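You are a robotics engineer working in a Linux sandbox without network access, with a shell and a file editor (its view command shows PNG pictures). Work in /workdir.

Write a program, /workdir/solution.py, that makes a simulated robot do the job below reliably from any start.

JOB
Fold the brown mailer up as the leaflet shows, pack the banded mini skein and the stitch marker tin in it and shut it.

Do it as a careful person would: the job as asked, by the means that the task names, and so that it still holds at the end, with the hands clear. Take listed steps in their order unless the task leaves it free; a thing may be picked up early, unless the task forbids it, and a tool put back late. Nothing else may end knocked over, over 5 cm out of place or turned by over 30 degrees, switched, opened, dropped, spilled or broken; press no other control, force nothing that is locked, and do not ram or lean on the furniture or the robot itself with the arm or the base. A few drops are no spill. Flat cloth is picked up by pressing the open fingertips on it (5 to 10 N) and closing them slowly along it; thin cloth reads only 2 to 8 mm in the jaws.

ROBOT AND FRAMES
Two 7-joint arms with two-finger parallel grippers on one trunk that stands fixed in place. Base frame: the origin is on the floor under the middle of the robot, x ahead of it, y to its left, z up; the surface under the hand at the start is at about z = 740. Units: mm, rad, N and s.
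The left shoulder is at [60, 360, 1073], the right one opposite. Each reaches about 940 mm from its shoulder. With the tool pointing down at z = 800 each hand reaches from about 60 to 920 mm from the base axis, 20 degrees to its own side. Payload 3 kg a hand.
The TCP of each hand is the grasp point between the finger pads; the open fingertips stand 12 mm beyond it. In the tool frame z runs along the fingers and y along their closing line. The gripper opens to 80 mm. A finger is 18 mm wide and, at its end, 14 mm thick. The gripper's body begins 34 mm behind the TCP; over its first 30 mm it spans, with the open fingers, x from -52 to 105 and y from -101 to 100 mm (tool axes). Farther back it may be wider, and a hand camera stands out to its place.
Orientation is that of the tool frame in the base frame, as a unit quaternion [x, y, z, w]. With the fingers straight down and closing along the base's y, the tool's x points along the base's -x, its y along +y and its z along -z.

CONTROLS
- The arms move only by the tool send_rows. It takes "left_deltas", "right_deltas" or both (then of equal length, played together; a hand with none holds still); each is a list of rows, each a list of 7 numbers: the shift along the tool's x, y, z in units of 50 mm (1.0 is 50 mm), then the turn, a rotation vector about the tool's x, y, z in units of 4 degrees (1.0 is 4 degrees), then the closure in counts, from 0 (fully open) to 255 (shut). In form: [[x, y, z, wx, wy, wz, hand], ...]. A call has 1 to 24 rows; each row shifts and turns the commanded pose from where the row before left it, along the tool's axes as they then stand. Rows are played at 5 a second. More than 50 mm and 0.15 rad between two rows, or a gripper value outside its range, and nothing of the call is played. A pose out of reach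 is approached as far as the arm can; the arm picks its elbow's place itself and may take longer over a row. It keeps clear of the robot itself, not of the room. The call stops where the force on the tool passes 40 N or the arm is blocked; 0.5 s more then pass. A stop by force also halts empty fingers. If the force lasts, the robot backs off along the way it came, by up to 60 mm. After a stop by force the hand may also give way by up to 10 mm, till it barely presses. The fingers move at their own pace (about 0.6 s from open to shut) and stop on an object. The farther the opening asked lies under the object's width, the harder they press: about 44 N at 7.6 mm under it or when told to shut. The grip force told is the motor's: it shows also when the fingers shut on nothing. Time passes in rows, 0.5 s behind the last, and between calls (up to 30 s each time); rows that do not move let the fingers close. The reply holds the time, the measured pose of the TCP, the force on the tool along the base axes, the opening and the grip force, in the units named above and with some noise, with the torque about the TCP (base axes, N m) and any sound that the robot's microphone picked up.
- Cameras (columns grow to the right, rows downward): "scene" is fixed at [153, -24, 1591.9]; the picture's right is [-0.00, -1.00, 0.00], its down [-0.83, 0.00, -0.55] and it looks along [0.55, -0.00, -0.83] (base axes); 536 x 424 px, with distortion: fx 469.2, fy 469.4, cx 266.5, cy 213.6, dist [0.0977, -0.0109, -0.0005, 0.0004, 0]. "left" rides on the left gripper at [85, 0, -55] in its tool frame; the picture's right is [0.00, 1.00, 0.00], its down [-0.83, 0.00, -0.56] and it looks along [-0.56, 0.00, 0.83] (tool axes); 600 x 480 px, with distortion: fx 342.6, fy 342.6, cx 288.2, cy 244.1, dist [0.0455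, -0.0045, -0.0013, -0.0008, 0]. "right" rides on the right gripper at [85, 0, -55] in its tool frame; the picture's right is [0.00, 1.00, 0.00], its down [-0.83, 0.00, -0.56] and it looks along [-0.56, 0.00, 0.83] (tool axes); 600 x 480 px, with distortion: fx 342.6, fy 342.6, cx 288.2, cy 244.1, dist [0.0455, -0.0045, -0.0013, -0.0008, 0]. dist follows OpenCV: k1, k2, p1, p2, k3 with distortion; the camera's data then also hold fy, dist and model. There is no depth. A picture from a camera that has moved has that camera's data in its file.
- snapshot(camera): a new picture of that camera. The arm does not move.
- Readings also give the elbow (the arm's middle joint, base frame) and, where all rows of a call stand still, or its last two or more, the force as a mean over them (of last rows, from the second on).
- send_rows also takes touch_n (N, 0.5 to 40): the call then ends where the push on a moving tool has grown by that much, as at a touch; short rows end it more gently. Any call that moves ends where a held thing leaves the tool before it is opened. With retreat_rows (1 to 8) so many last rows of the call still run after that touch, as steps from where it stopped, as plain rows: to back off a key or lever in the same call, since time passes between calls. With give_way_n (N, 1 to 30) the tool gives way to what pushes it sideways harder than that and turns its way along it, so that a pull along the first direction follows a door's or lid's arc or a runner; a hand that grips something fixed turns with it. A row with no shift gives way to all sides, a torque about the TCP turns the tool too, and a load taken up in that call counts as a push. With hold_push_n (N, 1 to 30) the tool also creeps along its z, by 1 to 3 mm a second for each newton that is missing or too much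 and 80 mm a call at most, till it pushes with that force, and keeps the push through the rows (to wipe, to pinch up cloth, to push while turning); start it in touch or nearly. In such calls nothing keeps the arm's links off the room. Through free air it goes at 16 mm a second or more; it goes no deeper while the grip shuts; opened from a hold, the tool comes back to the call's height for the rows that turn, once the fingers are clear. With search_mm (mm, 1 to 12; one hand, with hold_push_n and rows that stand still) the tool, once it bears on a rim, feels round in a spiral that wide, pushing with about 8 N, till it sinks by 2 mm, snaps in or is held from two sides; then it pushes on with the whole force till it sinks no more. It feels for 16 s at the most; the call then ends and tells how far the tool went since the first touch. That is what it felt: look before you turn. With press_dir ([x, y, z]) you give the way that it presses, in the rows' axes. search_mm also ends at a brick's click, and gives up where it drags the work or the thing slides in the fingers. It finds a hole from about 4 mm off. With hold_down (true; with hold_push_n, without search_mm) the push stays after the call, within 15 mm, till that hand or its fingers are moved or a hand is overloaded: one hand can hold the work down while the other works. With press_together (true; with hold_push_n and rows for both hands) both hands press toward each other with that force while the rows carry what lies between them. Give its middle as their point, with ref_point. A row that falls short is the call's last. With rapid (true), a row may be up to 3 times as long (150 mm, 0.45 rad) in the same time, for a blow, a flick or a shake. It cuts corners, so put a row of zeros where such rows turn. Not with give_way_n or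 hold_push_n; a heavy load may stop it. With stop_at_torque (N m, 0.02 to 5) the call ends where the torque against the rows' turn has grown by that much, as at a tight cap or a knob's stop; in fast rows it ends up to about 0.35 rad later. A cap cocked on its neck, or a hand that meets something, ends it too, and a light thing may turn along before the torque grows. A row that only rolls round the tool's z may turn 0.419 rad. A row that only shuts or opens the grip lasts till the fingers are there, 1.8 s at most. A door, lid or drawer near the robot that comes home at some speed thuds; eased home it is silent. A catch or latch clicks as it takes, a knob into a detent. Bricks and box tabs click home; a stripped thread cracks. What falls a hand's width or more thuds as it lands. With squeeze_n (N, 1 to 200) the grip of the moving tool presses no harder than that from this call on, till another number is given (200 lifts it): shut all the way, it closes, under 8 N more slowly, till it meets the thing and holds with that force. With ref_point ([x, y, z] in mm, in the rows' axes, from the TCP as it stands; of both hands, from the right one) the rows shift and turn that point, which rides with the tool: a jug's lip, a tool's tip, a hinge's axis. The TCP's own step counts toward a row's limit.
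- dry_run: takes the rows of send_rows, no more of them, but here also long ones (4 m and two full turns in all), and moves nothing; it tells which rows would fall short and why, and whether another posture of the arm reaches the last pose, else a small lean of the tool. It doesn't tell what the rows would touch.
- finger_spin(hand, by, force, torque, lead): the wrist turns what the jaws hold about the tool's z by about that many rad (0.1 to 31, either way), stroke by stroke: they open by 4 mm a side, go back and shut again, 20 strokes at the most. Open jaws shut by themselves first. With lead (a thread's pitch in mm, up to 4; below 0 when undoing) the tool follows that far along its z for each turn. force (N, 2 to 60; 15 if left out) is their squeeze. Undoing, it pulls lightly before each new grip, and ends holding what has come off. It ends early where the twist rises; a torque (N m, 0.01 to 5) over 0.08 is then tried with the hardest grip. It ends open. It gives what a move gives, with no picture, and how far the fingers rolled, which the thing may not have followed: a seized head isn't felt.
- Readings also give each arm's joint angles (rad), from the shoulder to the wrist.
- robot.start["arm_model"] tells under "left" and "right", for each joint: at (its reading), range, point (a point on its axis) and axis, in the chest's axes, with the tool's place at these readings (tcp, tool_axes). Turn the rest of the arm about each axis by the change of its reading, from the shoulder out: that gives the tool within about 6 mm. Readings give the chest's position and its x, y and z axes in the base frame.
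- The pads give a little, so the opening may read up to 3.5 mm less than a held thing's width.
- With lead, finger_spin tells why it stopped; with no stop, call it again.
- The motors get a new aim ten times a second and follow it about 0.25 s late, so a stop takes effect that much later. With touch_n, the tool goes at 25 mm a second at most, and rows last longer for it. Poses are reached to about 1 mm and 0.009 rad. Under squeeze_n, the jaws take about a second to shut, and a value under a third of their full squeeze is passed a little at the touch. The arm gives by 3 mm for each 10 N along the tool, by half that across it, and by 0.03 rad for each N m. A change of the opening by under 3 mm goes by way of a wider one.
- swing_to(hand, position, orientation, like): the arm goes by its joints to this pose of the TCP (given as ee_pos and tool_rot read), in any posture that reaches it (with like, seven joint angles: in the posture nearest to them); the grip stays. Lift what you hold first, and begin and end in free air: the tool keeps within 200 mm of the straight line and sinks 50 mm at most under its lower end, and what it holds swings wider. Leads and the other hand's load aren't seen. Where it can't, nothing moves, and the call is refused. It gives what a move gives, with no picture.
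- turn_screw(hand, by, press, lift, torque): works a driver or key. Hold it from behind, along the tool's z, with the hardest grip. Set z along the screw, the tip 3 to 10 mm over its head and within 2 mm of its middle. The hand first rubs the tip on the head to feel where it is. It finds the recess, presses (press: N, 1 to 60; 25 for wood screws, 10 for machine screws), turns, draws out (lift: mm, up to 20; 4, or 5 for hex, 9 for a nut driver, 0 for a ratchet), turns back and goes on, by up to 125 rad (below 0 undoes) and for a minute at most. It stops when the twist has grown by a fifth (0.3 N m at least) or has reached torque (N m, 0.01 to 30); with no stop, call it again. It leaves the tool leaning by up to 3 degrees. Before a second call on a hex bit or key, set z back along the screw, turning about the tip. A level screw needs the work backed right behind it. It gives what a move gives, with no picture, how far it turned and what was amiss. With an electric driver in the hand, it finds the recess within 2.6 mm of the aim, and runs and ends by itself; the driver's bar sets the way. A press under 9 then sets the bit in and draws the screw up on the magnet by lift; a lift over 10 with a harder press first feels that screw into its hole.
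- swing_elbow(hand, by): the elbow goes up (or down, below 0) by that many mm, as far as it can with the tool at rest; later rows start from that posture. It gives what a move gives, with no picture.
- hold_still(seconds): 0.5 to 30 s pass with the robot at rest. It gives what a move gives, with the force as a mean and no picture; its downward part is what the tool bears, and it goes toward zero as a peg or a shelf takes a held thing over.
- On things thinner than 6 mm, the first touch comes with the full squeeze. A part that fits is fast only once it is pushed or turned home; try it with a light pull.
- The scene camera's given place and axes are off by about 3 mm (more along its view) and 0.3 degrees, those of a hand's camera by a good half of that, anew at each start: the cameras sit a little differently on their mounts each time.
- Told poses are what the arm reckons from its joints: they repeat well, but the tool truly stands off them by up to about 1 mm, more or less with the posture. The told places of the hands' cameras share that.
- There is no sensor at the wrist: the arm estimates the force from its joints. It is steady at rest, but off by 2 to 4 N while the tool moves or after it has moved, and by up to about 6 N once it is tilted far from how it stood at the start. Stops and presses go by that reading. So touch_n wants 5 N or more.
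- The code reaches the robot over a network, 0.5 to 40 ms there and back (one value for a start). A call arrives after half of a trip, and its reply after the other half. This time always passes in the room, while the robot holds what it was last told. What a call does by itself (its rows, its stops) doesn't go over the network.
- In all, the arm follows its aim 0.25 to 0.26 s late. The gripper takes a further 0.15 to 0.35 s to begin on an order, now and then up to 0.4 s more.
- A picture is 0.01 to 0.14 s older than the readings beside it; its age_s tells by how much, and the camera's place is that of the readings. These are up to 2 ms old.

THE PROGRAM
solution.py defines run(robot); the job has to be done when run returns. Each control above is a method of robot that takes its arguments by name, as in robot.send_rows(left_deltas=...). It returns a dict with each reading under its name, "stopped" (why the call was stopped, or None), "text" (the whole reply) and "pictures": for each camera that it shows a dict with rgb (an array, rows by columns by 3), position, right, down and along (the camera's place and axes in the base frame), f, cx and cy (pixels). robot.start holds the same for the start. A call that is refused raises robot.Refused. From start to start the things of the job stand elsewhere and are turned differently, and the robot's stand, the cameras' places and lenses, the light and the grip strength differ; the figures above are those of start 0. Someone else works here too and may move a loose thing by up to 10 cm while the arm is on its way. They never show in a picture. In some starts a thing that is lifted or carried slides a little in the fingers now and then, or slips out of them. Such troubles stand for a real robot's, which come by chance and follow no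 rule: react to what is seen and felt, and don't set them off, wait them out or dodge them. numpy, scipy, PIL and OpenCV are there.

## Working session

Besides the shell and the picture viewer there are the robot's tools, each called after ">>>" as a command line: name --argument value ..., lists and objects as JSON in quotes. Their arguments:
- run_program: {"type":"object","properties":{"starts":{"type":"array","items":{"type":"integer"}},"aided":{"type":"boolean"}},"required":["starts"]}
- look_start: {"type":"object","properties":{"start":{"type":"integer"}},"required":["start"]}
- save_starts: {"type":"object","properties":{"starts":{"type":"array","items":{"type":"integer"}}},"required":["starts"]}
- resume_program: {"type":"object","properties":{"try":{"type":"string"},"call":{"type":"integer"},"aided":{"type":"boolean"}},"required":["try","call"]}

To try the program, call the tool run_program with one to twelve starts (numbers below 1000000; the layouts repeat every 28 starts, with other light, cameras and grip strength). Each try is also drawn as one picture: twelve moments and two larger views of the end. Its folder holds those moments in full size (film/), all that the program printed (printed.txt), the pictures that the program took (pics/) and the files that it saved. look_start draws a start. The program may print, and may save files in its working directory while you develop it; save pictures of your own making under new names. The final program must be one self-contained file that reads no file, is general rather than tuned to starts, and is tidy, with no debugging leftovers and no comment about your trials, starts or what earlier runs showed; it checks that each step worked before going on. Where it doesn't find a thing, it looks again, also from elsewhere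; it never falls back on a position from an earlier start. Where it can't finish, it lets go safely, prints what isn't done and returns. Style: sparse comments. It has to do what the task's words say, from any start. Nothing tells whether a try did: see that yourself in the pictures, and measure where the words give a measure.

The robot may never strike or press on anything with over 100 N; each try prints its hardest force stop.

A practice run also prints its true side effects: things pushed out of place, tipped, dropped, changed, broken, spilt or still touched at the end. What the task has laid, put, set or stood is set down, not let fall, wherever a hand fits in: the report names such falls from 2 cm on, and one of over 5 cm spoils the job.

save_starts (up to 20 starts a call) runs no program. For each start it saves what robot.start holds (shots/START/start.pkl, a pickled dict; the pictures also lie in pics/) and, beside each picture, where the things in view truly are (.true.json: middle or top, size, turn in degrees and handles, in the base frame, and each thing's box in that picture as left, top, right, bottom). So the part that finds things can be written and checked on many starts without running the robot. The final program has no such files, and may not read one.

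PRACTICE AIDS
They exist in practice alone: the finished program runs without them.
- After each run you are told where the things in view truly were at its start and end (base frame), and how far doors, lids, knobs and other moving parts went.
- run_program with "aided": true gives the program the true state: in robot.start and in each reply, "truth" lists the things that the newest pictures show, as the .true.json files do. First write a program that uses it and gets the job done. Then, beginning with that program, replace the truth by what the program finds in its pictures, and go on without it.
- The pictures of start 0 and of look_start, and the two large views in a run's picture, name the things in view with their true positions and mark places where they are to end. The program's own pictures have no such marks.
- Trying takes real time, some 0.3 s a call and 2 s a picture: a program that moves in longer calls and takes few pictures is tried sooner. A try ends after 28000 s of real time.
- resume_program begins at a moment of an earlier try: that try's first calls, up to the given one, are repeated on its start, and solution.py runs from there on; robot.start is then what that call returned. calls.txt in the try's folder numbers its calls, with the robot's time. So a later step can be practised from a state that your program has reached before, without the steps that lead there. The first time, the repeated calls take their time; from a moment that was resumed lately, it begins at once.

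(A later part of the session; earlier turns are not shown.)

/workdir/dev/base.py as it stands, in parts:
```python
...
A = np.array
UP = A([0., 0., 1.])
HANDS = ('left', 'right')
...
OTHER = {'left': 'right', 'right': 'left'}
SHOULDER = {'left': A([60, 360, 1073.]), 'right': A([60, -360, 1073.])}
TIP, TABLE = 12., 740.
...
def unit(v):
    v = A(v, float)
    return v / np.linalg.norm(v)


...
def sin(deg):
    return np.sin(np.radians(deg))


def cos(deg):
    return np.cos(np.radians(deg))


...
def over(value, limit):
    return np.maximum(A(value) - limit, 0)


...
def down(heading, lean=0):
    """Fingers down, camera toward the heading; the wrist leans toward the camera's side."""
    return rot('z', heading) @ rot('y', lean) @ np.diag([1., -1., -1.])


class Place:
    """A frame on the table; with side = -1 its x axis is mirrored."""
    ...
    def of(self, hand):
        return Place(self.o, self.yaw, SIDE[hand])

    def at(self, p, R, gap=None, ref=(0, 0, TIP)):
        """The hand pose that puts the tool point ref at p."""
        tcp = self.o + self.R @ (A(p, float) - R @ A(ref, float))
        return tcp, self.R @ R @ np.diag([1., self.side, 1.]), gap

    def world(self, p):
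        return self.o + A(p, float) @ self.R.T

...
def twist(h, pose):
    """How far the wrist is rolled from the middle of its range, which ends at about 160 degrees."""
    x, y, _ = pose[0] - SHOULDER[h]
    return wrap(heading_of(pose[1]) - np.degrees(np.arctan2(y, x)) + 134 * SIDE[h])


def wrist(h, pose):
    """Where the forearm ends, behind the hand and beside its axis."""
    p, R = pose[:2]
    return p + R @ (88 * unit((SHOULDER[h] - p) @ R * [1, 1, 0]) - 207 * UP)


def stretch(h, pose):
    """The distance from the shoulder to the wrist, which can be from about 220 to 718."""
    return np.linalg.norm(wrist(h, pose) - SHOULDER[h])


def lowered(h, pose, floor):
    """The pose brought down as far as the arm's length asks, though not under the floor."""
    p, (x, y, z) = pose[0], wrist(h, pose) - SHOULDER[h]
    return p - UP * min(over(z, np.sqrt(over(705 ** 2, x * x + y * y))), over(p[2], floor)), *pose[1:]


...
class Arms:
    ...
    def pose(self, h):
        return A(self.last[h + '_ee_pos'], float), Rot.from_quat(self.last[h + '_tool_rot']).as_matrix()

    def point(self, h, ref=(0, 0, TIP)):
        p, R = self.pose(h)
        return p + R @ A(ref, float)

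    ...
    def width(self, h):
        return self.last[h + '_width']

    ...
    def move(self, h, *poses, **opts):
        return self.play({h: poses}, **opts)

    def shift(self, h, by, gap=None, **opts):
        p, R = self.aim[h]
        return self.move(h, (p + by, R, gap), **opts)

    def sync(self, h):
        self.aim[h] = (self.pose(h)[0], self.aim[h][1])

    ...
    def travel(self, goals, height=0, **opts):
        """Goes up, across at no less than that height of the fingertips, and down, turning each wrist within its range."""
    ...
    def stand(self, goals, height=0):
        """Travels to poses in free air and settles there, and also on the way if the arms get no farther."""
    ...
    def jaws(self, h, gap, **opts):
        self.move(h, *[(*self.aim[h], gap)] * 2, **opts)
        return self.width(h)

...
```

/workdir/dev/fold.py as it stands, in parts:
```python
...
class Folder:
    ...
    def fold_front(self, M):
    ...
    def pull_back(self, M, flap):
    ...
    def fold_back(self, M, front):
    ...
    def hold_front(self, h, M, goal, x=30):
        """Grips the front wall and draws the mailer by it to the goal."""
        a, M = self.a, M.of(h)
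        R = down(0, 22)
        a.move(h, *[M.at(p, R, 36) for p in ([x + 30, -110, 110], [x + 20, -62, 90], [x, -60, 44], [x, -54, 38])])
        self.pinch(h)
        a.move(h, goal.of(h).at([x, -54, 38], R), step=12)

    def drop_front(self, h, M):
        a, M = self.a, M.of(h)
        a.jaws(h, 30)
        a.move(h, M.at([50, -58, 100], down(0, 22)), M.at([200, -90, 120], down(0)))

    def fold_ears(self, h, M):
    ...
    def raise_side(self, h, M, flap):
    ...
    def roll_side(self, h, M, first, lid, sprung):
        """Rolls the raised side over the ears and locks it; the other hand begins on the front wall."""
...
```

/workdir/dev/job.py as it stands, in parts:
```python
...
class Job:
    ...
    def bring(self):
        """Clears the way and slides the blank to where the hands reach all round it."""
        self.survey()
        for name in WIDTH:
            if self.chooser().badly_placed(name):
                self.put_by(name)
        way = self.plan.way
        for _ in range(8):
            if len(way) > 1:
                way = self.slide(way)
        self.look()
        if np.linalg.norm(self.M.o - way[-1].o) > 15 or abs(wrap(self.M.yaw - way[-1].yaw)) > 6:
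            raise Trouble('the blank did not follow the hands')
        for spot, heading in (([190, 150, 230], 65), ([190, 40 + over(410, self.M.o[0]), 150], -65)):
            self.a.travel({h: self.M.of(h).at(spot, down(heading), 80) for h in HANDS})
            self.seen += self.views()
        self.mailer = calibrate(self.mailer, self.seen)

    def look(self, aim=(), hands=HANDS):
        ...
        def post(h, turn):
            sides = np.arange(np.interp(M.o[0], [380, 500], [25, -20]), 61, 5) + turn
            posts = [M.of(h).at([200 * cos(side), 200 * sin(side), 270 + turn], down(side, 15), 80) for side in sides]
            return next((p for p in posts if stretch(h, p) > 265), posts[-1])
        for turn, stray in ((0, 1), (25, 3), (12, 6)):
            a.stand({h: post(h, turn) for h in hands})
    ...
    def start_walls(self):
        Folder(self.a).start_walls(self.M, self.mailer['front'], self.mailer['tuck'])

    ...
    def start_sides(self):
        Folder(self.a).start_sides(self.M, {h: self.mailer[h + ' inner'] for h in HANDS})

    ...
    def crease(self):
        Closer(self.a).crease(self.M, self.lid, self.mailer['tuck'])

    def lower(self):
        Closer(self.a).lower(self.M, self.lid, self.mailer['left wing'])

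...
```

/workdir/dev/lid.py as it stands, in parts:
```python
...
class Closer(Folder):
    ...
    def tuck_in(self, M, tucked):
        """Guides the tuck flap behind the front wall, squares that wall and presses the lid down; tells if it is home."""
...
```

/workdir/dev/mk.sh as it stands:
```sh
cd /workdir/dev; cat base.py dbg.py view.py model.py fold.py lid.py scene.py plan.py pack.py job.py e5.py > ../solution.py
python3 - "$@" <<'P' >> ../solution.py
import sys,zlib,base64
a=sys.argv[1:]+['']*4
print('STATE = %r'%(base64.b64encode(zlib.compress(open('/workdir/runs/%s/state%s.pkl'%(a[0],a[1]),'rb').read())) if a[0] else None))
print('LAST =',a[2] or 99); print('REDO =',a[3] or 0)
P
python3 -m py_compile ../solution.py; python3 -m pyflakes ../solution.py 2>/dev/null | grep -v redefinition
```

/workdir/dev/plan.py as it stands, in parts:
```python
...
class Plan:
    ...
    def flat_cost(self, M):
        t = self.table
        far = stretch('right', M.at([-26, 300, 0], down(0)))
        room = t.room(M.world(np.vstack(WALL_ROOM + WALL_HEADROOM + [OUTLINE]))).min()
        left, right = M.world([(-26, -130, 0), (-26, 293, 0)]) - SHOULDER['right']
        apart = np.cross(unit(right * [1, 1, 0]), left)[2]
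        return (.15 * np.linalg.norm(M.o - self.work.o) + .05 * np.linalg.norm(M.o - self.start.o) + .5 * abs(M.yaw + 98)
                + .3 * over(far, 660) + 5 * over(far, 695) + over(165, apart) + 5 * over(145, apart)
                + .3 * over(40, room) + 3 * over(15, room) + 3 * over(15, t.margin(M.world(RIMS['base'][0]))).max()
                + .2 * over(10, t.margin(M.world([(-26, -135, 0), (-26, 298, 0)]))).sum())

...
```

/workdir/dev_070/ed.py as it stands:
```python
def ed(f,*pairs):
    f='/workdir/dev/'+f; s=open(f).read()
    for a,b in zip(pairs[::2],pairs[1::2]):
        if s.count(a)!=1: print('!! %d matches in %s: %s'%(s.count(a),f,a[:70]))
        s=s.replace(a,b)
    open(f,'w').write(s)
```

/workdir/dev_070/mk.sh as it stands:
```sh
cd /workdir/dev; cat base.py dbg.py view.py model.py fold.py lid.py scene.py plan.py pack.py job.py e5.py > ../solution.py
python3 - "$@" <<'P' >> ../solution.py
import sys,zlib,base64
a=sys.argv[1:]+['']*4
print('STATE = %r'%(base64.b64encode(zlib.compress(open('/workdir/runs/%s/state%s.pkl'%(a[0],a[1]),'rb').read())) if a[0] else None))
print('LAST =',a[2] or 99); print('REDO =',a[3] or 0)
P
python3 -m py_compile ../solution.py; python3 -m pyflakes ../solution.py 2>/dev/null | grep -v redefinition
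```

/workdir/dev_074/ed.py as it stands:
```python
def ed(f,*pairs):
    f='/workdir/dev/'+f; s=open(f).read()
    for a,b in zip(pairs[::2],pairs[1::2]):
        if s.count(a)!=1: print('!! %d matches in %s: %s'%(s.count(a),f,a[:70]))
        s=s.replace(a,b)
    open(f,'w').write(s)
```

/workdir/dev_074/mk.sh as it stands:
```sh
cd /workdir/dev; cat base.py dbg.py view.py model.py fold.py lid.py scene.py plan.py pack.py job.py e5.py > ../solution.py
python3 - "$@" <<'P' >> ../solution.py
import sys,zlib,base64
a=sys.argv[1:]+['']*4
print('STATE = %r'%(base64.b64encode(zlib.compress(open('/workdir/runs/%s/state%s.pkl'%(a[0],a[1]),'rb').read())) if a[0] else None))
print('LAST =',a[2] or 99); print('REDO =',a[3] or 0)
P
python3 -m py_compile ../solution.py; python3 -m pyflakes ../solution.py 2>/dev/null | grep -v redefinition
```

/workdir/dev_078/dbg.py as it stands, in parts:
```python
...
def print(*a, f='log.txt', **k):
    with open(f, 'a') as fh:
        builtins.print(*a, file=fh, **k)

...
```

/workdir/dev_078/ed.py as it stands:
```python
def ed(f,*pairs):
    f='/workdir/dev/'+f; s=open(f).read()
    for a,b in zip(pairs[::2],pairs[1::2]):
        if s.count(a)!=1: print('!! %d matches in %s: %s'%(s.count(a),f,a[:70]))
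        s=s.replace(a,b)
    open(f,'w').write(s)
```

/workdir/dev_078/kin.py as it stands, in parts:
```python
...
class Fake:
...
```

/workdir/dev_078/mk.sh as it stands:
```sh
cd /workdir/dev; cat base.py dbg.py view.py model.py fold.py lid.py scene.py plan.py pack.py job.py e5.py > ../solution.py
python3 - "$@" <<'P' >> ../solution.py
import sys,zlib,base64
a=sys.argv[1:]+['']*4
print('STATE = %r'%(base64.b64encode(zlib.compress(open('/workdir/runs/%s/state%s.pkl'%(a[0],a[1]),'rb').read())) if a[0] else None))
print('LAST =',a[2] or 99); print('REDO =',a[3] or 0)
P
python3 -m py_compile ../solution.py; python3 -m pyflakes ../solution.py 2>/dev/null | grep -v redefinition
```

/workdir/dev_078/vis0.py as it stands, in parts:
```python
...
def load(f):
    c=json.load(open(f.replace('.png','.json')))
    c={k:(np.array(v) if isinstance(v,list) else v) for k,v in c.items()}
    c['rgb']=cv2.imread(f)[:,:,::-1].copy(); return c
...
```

```bash
cd /workdir/dev; cat > /tmp/probe.py <<'P'

def run(robot):
    a = Arms(robot); h = 'right'; rng = np.random.default_rng(1)
    for gap, sq in ((0, 200), (0, 10), (4, 200)):
        stops, zs = [], []
        for k in range(70):
            P = Place([450 + rng.uniform(-25, 25), -340 + rng.uniform(-25, 25), TABLE], 0); R = down(rng.uniform(150, 270))
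            if not k: a.travel({h: P.at([0, 0, 30], R, 20)}, 100); a.jaws(h, gap, squeeze_n=sq)
            a.move(h, P.at([0, 0, 12], R, gap), P.at([0, 0, 12], R, gap), P.at([0, 0, 4], R, gap))
            a.shift(h, UP * (TABLE - 4.5 - a.point(h)[2]), step=.4, touch_n=6)
            if 'passed' in (a.last['stopped'] or ''): stops.append((k, a.width(h)))
            zs.append(a.point(h)[2] - TABLE)
            a.move(h, (a.pose(h)[0] + UP * 12, a.aim[h][1], None), step=6); a.sync(h)
        print(gap, sq, stops, np.percentile(zs, [0, 10, 50, 90, 100]).round(1))
P
cat base.py /tmp/probe.py > ../solution.py
```

```text
(no output)
```

>>> resume_program --try "101_start332542" --call 4

```text
start 332542: the program ran to its end; ended at 1330 s after 636 calls; force stops 13, the hardest at 40 N; side effects: none; picture: runs/102_start332542/film.png
truly, at the start (base frame, mm): brown mailer middle [610.0, -8.0, 741.0], turned -137.0 degrees; banded mini skein middle [751.0, 282.0, 752.0], turned -16.0 degrees; brown mailer inside top [613.0, -11.0, 743.0], turned -137.0 degrees; stitch marker tin middle [561.0, -300.0, 749.0], turned -149.0 degrees; brown mailer right inner wall middle [464.0, -144.0, 741.0], turned to 0.0 degrees (shut 90.0, open 0.0); brown mailer left front ear middle [635.0, 132.0, 741.0], turned to -0.0 degrees (shut 90.0, open 0.0); brown mailer right wall top middle [490.0, -120.0, 741.0], turned to -0.0 degrees (shut 90.0, open 0.0); brown mailer right back ear middle [585.0, -149.0, 741.0], turned to 0.0 degrees (shut 90.0, open 0.0); brown mailer right lid wing middle [650.0, -208.0, 741.0], turned to 0.0 degrees (shut 90.0, open 0.0); brown mailer right outer wall middle [517.0, -95.0, 741.0], turned to -0.0 degrees (shut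 90.0, open 0.0); brown mailer left inner wall middle [757.0, 128.0, 741.0], turned to 0.0 degrees (shut 90.0, open 0.0); brown mailer left wall top middle [730.0, 103.0, 741.0], turned to 0.0 degrees (shut 90.0, open 0.0); brown mailer left outer wall middle [703.0, 78.0, 741.0], turned to -0.0 degrees (shut 90.0, open 0.0); brown mailer front wall middle [551.0, 56.0, 741.0], turned to 0.0 degrees (shut 90.0, open 0.0); brown mailer right front ear middle [468.0, -23.0, 741.0], turned to -0.0 degrees (shut 90.0, open 0.0); brown mailer left back ear middle [752.0, 6.0, 741.0], turned to 0.0 degrees (shut 90.0, open 0.0)
truly, at the end (base frame, mm): brown mailer middle [610.0, -8.0, 741.0], turned -137.0 degrees; banded mini skein middle [751.0, 282.0, 752.0], turned -16.0 degrees; brown mailer inside top [613.0, -11.0, 743.0], turned -137.0 degrees; stitch marker tin middle [561.0, -300.0, 749.0], turned -149.0 degrees; brown mailer right inner wall middle [464.0, -144.0, 741.0], turned to 0.0 degrees (shut 90.0, open 0.0); brown mailer right wall top middle [490.0, -120.0, 741.0], turned to -0.0 degrees (shut 90.0, open 0.0); brown mailer right back ear middle [585.0, -149.0, 741.0], turned to 0.0 degrees (shut 90.0, open 0.0); brown mailer right lid wing middle [650.0, -208.0, 741.0], turned to 0.0 degrees (shut 90.0, open 0.0); brown mailer right outer wall middle [517.0, -95.0, 741.0], turned to -0.0 degrees (shut 90.0, open 0.0); brown mailer right front ear middle [468.0, -23.0, 741.0], turned to -0.0 degrees (shut 90.0, open 0.0); brown mailer back wall middle [670.0, -72.0, 741.0], turned to -0.0 degrees (shut 90.0, open 0.0); brown mailer lid middle [728.0, -135.0, 741.0], turned to -0.0 degrees (shut 90.0, open 0.0); brown mailer tuck flap middle [784.0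, -195.0, 741.0], turned to -0.0 degrees (shut 90.0, open 0.0); brown mailer front wall middle [551.0, 56.0, 741.0], turned to 0.0 degrees (shut 90.0, open 0.0); folded toddler t-shirt middle [805.0, 511.0, 770.0], turned -89.0 degrees; pink toddler t-shirt middle [580.0, 523.0, 762.0], its own corners (two of the hem, then the upper outer ends) [[636.0, 568.0, 756.0], [633.0, 537.0, 741.0], [577.0, 551.0, 741.0], [634.0, 419.0, 741.0]], the middle of its top edge [545.0, 507.0, 744.0], 23% lying open
truly, parts that move: brown mailer right inner wall turns from 90 (shut) to 0 (open) degrees: 0 at the start, 0 to 0 on the way, 0 at the end; brown mailer left front ear turns from 90 (shut) to 0 (open) degrees: -0 at the start, -0 to -0 on the way, -0 at the end; brown mailer right wall top turns from 90 (shut) to 0 (open) degrees: -0 at the start, -0 to -0 on the way, -0 at the end; brown mailer right back ear turns from 90 (shut) to 0 (open) degrees: 0 at the start, 0 to 0 on the way, 0 at the end; brown mailer right lid wing turns from 90 (shut) to 0 (open) degrees: 0 at the start, 0 to 0 on the way, 0 at the end; brown mailer right outer wall turns from 90 (shut) to 0 (open) degrees: -0 at the start, -0 to -0 on the way, -0 at the end; brown mailer left inner wall turns from 90 (shut) to 0 (open) degrees: 0 at the start, 0 to 0 on the way, 0 at the end; brown mailer left wall top turns from 90 (shut) to 0 (open) degrees: 0 at the start, 0 to 0 on the way, 0 at the end
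0 200 [(23, 12.3), (24, 0.0), (28, 0.0), (40, 0.0), (42, 0.0), (53, 0.0), (61, 0.0), (66, 0.0)] [0.2 0.3 0.4 0.5 0.9]
0 10 [(2, 0.0), (20, 0.0), (38, 0.0)] [0.2 0.3 0.4 0.5 0.6]
4 200 [(4, 4.0), (51, 4.0)] [0.1 0.3 0.4 0.5 0.7]
```

```bash
cd /workdir/dev; sed -i 's/for gap, sq in ((0, 200), (0, 10), (4, 200))/for gap, sq, st in ((0, 200, .25), (0, 200, .18))/; s/step=.4, touch_n=6/step=st, touch_n=6/; s/print(gap, sq,/print(gap, sq, st,/' /tmp/probe.py; cat base.py /tmp/probe.py > ../solution.py; sed -n 46,100p kin.py
```

```text
def balls(h,q):
    p,R,P,Z=fk(h,q); o=[]
    for a,b,r in ((P[0],P[2],65),(P[3],P[4],58),(P[4],P[6]-R[:,2]*107,52),(P[6]-R[:,2]*150,p-R[:,2]*150,48)):
        o+=[[*(a+(b-a)*t),r] for t in np.linspace(0,1,5)]
    for y in (-82,-41,0,41,82):
        for z in (-54,-95): o.append([*(p+R@[0,y,z]),22])
    o+=[[*(p+R@[95,0,-65]),22],[*(p+R@[-36,0,-62]),20]]
    return A(o)
class Fake:
    Refused=RuntimeError
    def __init__(s):
        s.q={h:A(S[h+'_joint angles']) for h in MODEL}; s.cmd={h:fk(h,s.q[h])[:2] for h in MODEL}; s.t=0; s.log=[]
        s.start=s.reply()
    def reply(s,**k):
        r=dict(stopped=None,text='',time=s.t,heard='click',**k)
        for h in MODEL:
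            p,R=s.cmd[h]
            r.update({h+'_ee_pos':p,h+'_tool_rot':Rot.from_matrix(R).as_quat(),h+'_width':3.,h+'_wrist_force':[0,0,0],h+'_joint angles':s.q[h]})
        return r
    def hold_still(s,seconds): s.t+=seconds; return s.reply()
    def swing_to(s,hand,position,orientation,like=None):
        R=Rot.from_quat(orientation).as_matrix(); like=A(like)
        s.q[hand],e,w=ik(hand,like,A(position),R,60,like); s.cmd[hand]=(A(position),R); s.t+=2
        return s.reply()
    def send_rows(s,**k):
        hs=[h for h in MODEL if h+'_deltas' in k]
        for rows in zip(*[k[h+'_deltas'] for h in hs]):
            rec={}
            for h,row in zip(hs,rows):
                p,R=s.cmd[h]; q0=s.q[h]
                for f in (.5,1):
                    p1=p+R@A(row[:3])*50*f; R1=R@Rot.from_rotvec(np.radians(A(row[3:6])*4*f)).as_matrix()
                    s.q[h],e,w=ik(h,s.q[h],p1,R1)
                s.cmd[h]=(p1,R1); rec[h]=(s.q[h].copy(),e,w,np.abs(s.q[h]-q0).max())
            a,b=(balls(h,s.q[h]) for h in MODEL)
            rec['d']=(np.linalg.norm(a[:,None,:3]-b[None,:,:3],axis=2)-a[:,None,3]-b[None,:,3]).min()
            rec['balls']=np.vstack([a,b])
            s.log.append(rec); s.t+=.2
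        s.t+=.55
        r=s.reply()
        if 'touch_n' in k: r['stopped']='as much as was asked'
        return r
    def report(s,name):
        o='%-12s %3ds d=%3d'%(name,s.t,min([r['d'] for r in s.log] or [999]))
        for h in MODEL:
            L=[r[h] for r in s.log if h in r]
            if L:
                Q=A([l[0] for l in L])
                o+=' |%s '%h[0]+' '.join('q%d %.1f..%.1f'%(i+1,Q[:,i].min(),Q[:,i].max()) for i in (2,3,4,5,6))+' v%.2f'%max(l[3] for l in L)
                e,w=max(l[1] for l in L),max(l[2] for l in L)
                if e>1 or w>.01: o+=' SHORT %.0f %.2f'%(e,w)
        log,s.log=s.log,[]
        print(o); return log
```

>>> resume_program --try "101_start332542" --call 4

```text
start 332542: the program ran to its end; ended at 1364 s after 511 calls; force stops 8, the hardest at 40 N; side effects: none; picture: runs/103_start332542/film.png
truly, at the start (base frame, mm): brown mailer middle [610.0, -8.0, 741.0], turned -137.0 degrees; banded mini skein middle [751.0, 282.0, 752.0], turned -16.0 degrees; brown mailer inside top [613.0, -11.0, 743.0], turned -137.0 degrees; stitch marker tin middle [561.0, -300.0, 749.0], turned -149.0 degrees; brown mailer right inner wall middle [464.0, -144.0, 741.0], turned to 0.0 degrees (shut 90.0, open 0.0); brown mailer left front ear middle [635.0, 132.0, 741.0], turned to -0.0 degrees (shut 90.0, open 0.0); brown mailer right wall top middle [490.0, -120.0, 741.0], turned to -0.0 degrees (shut 90.0, open 0.0); brown mailer right back ear middle [585.0, -149.0, 741.0], turned to 0.0 degrees (shut 90.0, open 0.0); brown mailer right lid wing middle [650.0, -208.0, 741.0], turned to 0.0 degrees (shut 90.0, open 0.0); brown mailer right outer wall middle [517.0, -95.0, 741.0],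 turned to -0.0 degrees (shut 90.0, open 0.0); brown mailer left inner wall middle [757.0, 128.0, 741.0], turned to 0.0 degrees (shut 90.0, open 0.0); brown mailer left wall top middle [730.0, 103.0, 741.0], turned to 0.0 degrees (shut 90.0, open 0.0); brown mailer left outer wall middle [703.0, 78.0, 741.0], turned to -0.0 degrees (shut 90.0, open 0.0); brown mailer front wall middle [551.0, 56.0, 741.0], turned to 0.0 degrees (shut 90.0, open 0.0); brown mailer right front ear middle [468.0, -23.0, 741.0], turned to -0.0 degrees (shut 90.0, open 0.0); brown mailer left back ear middle [752.0, 6.0, 741.0], turned to 0.0 degrees (shut 90.0, open 0.0)
truly, at the end (base frame, mm): brown mailer middle [610.0, -8.0, 741.0], turned -137.0 degrees; banded mini skein middle [751.0, 282.0, 752.0], turned -16.0 degrees; brown mailer inside top [613.0, -11.0, 743.0], turned -137.0 degrees; stitch marker tin middle [561.0, -300.0, 749.0], turned -149.0 degrees; brown mailer right inner wall middle [464.0, -144.0, 741.0], turned to 0.0 degrees (shut 90.0, open 0.0); brown mailer right wall top middle [490.0, -120.0, 741.0], turned to -0.0 degrees (shut 90.0, open 0.0); brown mailer right back ear middle [585.0, -149.0, 741.0], turned to 0.0 degrees (shut 90.0, open 0.0); brown mailer right lid wing middle [650.0, -208.0, 741.0], turned to 0.0 degrees (shut 90.0, open 0.0); brown mailer right outer wall middle [517.0, -95.0, 741.0], turned to -0.0 degrees (shut 90.0, open 0.0); brown mailer right front ear middle [468.0, -23.0, 741.0], turned to -0.0 degrees (shut 90.0, open 0.0); brown mailer back wall middle [670.0, -72.0, 741.0], turned to -0.0 degrees (shut 90.0, open 0.0); brown mailer lid middle [728.0, -135.0, 741.0], turned to -0.0 degrees (shut 90.0, open 0.0); brown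 mailer tuck flap middle [784.0, -195.0, 741.0], turned to -0.0 degrees (shut 90.0, open 0.0); brown mailer front wall middle [551.0, 56.0, 741.0], turned to 0.0 degrees (shut 90.0, open 0.0); folded toddler t-shirt middle [805.0, 511.0, 770.0], turned -89.0 degrees; pink toddler t-shirt middle [580.0, 523.0, 762.0], its own corners (two of the hem, then the upper outer ends) [[636.0, 568.0, 756.0], [633.0, 537.0, 741.0], [577.0, 551.0, 741.0], [634.0, 419.0, 741.0]], the middle of its top edge [545.0, 507.0, 744.0], 23% lying open
truly, parts that move: brown mailer right inner wall turns from 90 (shut) to 0 (open) degrees: 0 at the start, 0 to 0 on the way, 0 at the end; brown mailer left front ear turns from 90 (shut) to 0 (open) degrees: -0 at the start, -0 to -0 on the way, -0 at the end; brown mailer right wall top turns from 90 (shut) to 0 (open) degrees: -0 at the start, -0 to -0 on the way, -0 at the end; brown mailer right back ear turns from 90 (shut) to 0 (open) degrees: 0 at the start, 0 to 0 on the way, 0 at the end; brown mailer right lid wing turns from 90 (shut) to 0 (open) degrees: 0 at the start, 0 to 0 on the way, 0 at the end; brown mailer right outer wall turns from 90 (shut) to 0 (open) degrees: -0 at the start, -0 to -0 on the way, -0 at the end; brown mailer left inner wall turns from 90 (shut) to 0 (open) degrees: 0 at the start, 0 to 0 on the way, 0 at the end; brown mailer left wall top turns from 90 (shut) to 0 (open) degrees: 0 at the start, 0 to 0 on the way, 0 at the end
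0 200 0.25 [(18, 8.2), (22, 0.0), (45, 0.0), (52, 0.0), (61, 0.0)] [0.1 0.2 0.4 0.5 0.8]
0 200 0.18 [(0, 0.0), (15, 0.0), (29, 0.0)] [0.2 0.3 0.4 0.6 0.7]
```

```bash
cd /workdir/dev && python3 - <<'P'
from ed import ed
ed('job.py', '''            self.a.travel({h: self.M.of(h).at(spot, down(heading), 80) for h in HANDS})
''','''            self.a.travel({h: drawn_in(h, self.M.of(h).at(spot, down(heading), 80)) for h in HANDS})
''','''            return next((p for p in posts if stretch(h, p) > 265), posts[-1])
''','''            return drawn_in(h, next((p for p in posts if stretch(h, p) > 265), posts[-1]))
''')
ed('base.py','''def lowered(h''','''def drawn_in(h, pose):
    """The pose shifted toward the shoulder until it is within easy reach."""
    return pose[0] - unit(wrist(h, pose) - SHOULDER[h]) * over(stretch(h, pose), 690), *pose[1:]


def lowered(h''')
P
cat > k6.py <<'P'
import os; os.environ['OMP_NUM_THREADS']='1'
exec(open('/workdir/dev/env.py').read()); exec(open('/workdir/dev/job.py').read())
import traceback
class Rec(Arms):
    def __init__(s,M):
        s.aim={h:M.of(h).at([188,-68,270], down(-20, 15), 80)[:2] for h in HANDS}; s.gap=dict.fromkeys(HANDS,0); s.rec=[]; s.clicks=0
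    def pose(s,h): return s.aim[h]
    def width(s,h): return 3
    def force(s,h): return A([0,0,0])
    def wait(s,t): pass
    def settle(s,h): pass
    def play(s,paths,**k):
        s.clicks+=1
        f=sys._getframe(1)
        while f.f_code.co_name in ('move','shift','jaws','leave','travel','both'): f=f.f_back
        for h,ps in paths.items():
            for p in ps: s.rec.append((h,f.f_code.co_name,stretch(h,p),twist(h,p) if p[1][2,2]<-.85 else 0)); s.aim[h]=p[:2]
        return 'touch_n' in k
def worst(a):
    o=''
    for h in HANDS:
        R=[r for r in a.rec if r[0]==h]
        hi,lo,tw=max(R,key=lambda r:r[2]),min(R,key=lambda r:r[2]),max(R,key=lambda r:abs(r[3]))
        if hi[2]>708: o+=' %s far %s %d'%(h[0],hi[1],hi[2])
        if lo[2]<235: o+=' %s near %s %d'%(h[0],lo[1],lo[2])
        if abs(tw[3])>155: o+=' %s twist %s %d'%(h[0],tw[1],tw[3])
    return o
W=Place([500,-150,740],-98)
for x in range(350,561,30):
  for y in range(-290,-29,40):
    o=''
    for yaw in (-115,-105,-95,-85,-75):
        if yaw<-105 and y>=-150: continue
        M=Place([x,y,740],yaw)
        far = stretch('right', M.at([-26, 300, 0], down(0)))
        left, right = M.world([(-26, -130, 0), (-26, 293, 0)]) - SHOULDER['right']
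        apart = np.cross(unit(right * [1, 1, 0]), left)[2]
        c=.3 * over(far, 660) + 5 * over(far, 695) + over(165, apart) + 5 * over(145, apart)
        if c>100: continue
        a=Rec(M); f=Folder(a); f.start_walls(M,0,0); f.fold_front(M); f.pull_back(M,M); f.fold_back(M,156); f.hold_front('left',M,W)
        w=worst(a)
        if w: o+=' | %d c%d%s'%(yaw,c,w)
    if o: print(x,y,o)
for x in (480,530):
  for y in (-250,-150,-50):
    M=Place([x,y,740],-98); a=Rec(M); f=Closer(a)
    for h in HANDS: f.hold_front(OTHER[h],M,M); f.fold_ears(h,M); f.drop_front(OTHER[h],M); f.raise_side(h,M,M); f.roll_side(h,M,True,-8,False); f.roll_side(h,M,False,-8,False)
    f.start_sides(M,dict(left=0,right=0)); f.crease(M,-8,15); f.lower(M,-15,0); f.tuck_in(M,False)
    print('work',x,y,worst(a))
P
python3 k6.py
```

```text
350 -50  | -105 c0 l near start_walls 211 | -95 c0 l near start_walls 209 | -85 c0 l near start_walls 217 | -75 c13 l near start_walls 234
380 -50  | -105 c0 l near start_walls 232 | -95 c0 l near start_walls 226 | -85 c0 l near start_walls 232
500 -90  | -95 c89 r far fold_back 713
530 -130  | -105 c79 r far fold_back 711
560 -290  | -115 c64 r far fold_back 708
560 -210  | -115 c66 r far fold_back 708
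560 -170  | -115 c84 r far fold_back 711
work 480 -250  l twist fold_ears 169 r near roll_side 198
work 480 -150  l twist fold_ears 161 r near roll_side 200
work 480 -50  r near fold_ears 231 r twist fold_ears -157
work 530 -250  l twist fold_ears 166
work 530 -150  l twist fold_ears 158
work 530 -50  r twist fold_ears -156
```

```bash
cd /workdir/dev && cat > k7.py <<'P'
import os; os.environ['OMP_NUM_THREADS']='1'
exec(open('/workdir/dev/env.py').read())
import kin,io,contextlib
def rep(r,n):
    o=''
    for h in HANDS:
        L=[x[h] for x in r.log if h in x]
        if L:
            e,w=max(l[1] for l in L),max(l[2] for l in L)
            if e>1 or w>.01: o+=' %s:%s SHORT %.0f %.2f'%(n,h[0],e,w)
    r.log=[]; return o
for x,y in eval(sys.argv[1]):
    M=Place([x,y,740],-98); r=kin.Fake(); a=Arms(r); f=Closer(a); o=''
    def home():
        side=np.interp(x,[380,500],[25,-20])
        def post(h):
            P=[M.of(h).at([200*cos(s),200*sin(s),270],down(s,15),80) for s in np.arange(side,61,5)]
            return next((p for p in P if stretch(h,p)>265),P[-1])
        a.stand({h:post(h) for h in HANDS})
    home(); r.log=[]
    for h in HANDS[::-1]:
        f.hold_front(OTHER[h],M,M); f.fold_ears(h,M); f.drop_front(OTHER[h],M); home(); o+=rep(r,'ears'+h[0])
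    f.start_sides(M,dict(left=0,right=0)); home(); o+=rep(r,'lift')
    for h in HANDS[::-1]:
        f.hold_front(OTHER[h],M,M,45); f.raise_side(h,M,M); f.roll_side(h,M,h=='right',-8,False); home(); o+=rep(r,'side'+h[0])
    f.crease(M,-8,15); home(); o+=rep(r,'crease'); f.lower(M,-15,0); home(); o+=rep(r,'lower'); f.tuck_in(M,False); o+=rep(r,'tuck')
    print(x,y,o,flush=True)
P
(python3 k7.py "[(480,-150),(480,-250),(490,-150),(480,-50),(490,-250)]" & python3 k7.py "[(500,-150),(530,-250),(500,-250),(500,-210),(530,-50)]"; wait); python3 - <<'P'
import pickle,glob,collections
c=collections.Counter()
for f in glob.glob('/workdir/runs/*/state0.pkl'):
    s=pickle.load(open(f,'rb'))
    if 'work' in s: c[tuple(int(v) for v in s['work'][0][:2])]+=1
print(c)
P
```

```text
500 -150 
480 -150 
530 -250 
480 -250 
500 -250 
490 -150 
500 -210 
480 -50 
530 -50 
490 -250 
Counter({(500, -150): 58, (500, -110): 20, (500, -170): 11, (500, -50): 5, (500, -70): 4, (520, -110): 4, (480, -130): 3, (500, -130): 1, (500, -90): 1})
```

```bash
cd /workdir/dev && python3 - <<'P'
from ed import ed
ed('plan.py', '''        far = stretch('right', M.at([-26, 300, 0], down(0)))
''','''        near, far = stretch('left', M.at([-150, -140, 120], down(0))), stretch('right', M.at([-26, 300, 0], down(0)))
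''','''+ .3 * over(far, 660) + 5 * over(far, 695) + over(165, apart) + 5 * over(145, apart)
''','''+ 3 * over(230, near) + .3 * over(far, 660) + 5 * over(far, 695) + over(165, apart) + 5 * over(145, apart)
''')
P
cd ..; cat runs/{074,079,080,086,089,091,099,101}_*/printed.txt | grep Hitch | sed 's/row [0-9]*//g; s/[0-9.]* mm.*//' | cut -c1-90 | sort | uniq -c | sort -rn; grep -l "blank" runs/{07[4-9],08*,09*,10*}_*/printed.txt
```

```text
     12 Hitch: out of reach:  (: the arm is stretched; short by 
     10 Hitch: the card is not between the fingers
      9 Hitch: the tin was moved
      7 Hitch: out of reach:  (: joint 6 at its end (1 is at the shoulder); short by 
      5 Hitch: stopped in  (right hand): the force on the tool passed its limit at 40 N (the readi
      4 Hitch: stopped in  (right hand): the held thing left the tool; the commanded pose is now t
      2 Hitch: the tin is not gripped where it should be
      2 Hitch: the skein was moved
      2 Hitch: the skein is not in the fingers
      2 Hitch: out of reach:  (: the arm would meet the other arm; short by 
      1 Hitch: the tin is no longer there
      1 Hitch: the tabs did not click
      1 Hitch: the skein is not gripped where it should be
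      1 Hitch: the fingers met something beside the skein
      1 Hitch: the blank did not follow the hands
      1 Hitch: stopped in  (left hand): the held thing left the tool; the commanded pose is now th
      1 Hitch: stopped in  (left hand): the force on the tool passed its limit at 40 N (the readin
      1 Hitch: stopped in  (left hand): the arm was blocked; the commanded pose is now the measure
runs/079_start678058/printed.txt
runs/101_start332542/printed.txt
```

```bash
cd /workdir; sh dev/mk.sh; python3 -c "
import random; random.seed(77)
print({l:[random.randrange(1000,35000)*28+l for _ in range(3)] for l in range(28)})"
```

```text
{0: [491736, 626024, 390068], 1: [469281, 382369, 239121], 2: [564398, 901882, 464382], 3: [294927, 946627, 32455], 4: [541692, 80028, 940272], 5: [344853, 378901, 958921], 6: [740998, 363558, 636278], 7: [617911, 243243, 187971], 8: [505744, 889820, 404132], 9: [441961, 379745, 159889], 10: [176550, 395230, 831078], 11: [168011, 211215, 417099], 12: [631496, 189040, 202172], 13: [874369, 173585, 223397], 14: [526974, 844130, 250922], 15: [672855, 131475, 769483], 16: [482736, 430152, 894644], 17: [766853, 281865, 733253], 18: [51482, 92418, 123862], 19: [937823, 100399, 685039], 20: [822212, 244348, 497832], 21: [952889, 925085, 130697], 22: [893250, 202686, 298502], 23: [575283, 196499, 59523], 24: [918956, 675664, 790408], 25: [29313, 142153, 911425], 26: [296714, 77054, 43062], 27: [468243, 189811, 883623]}
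```

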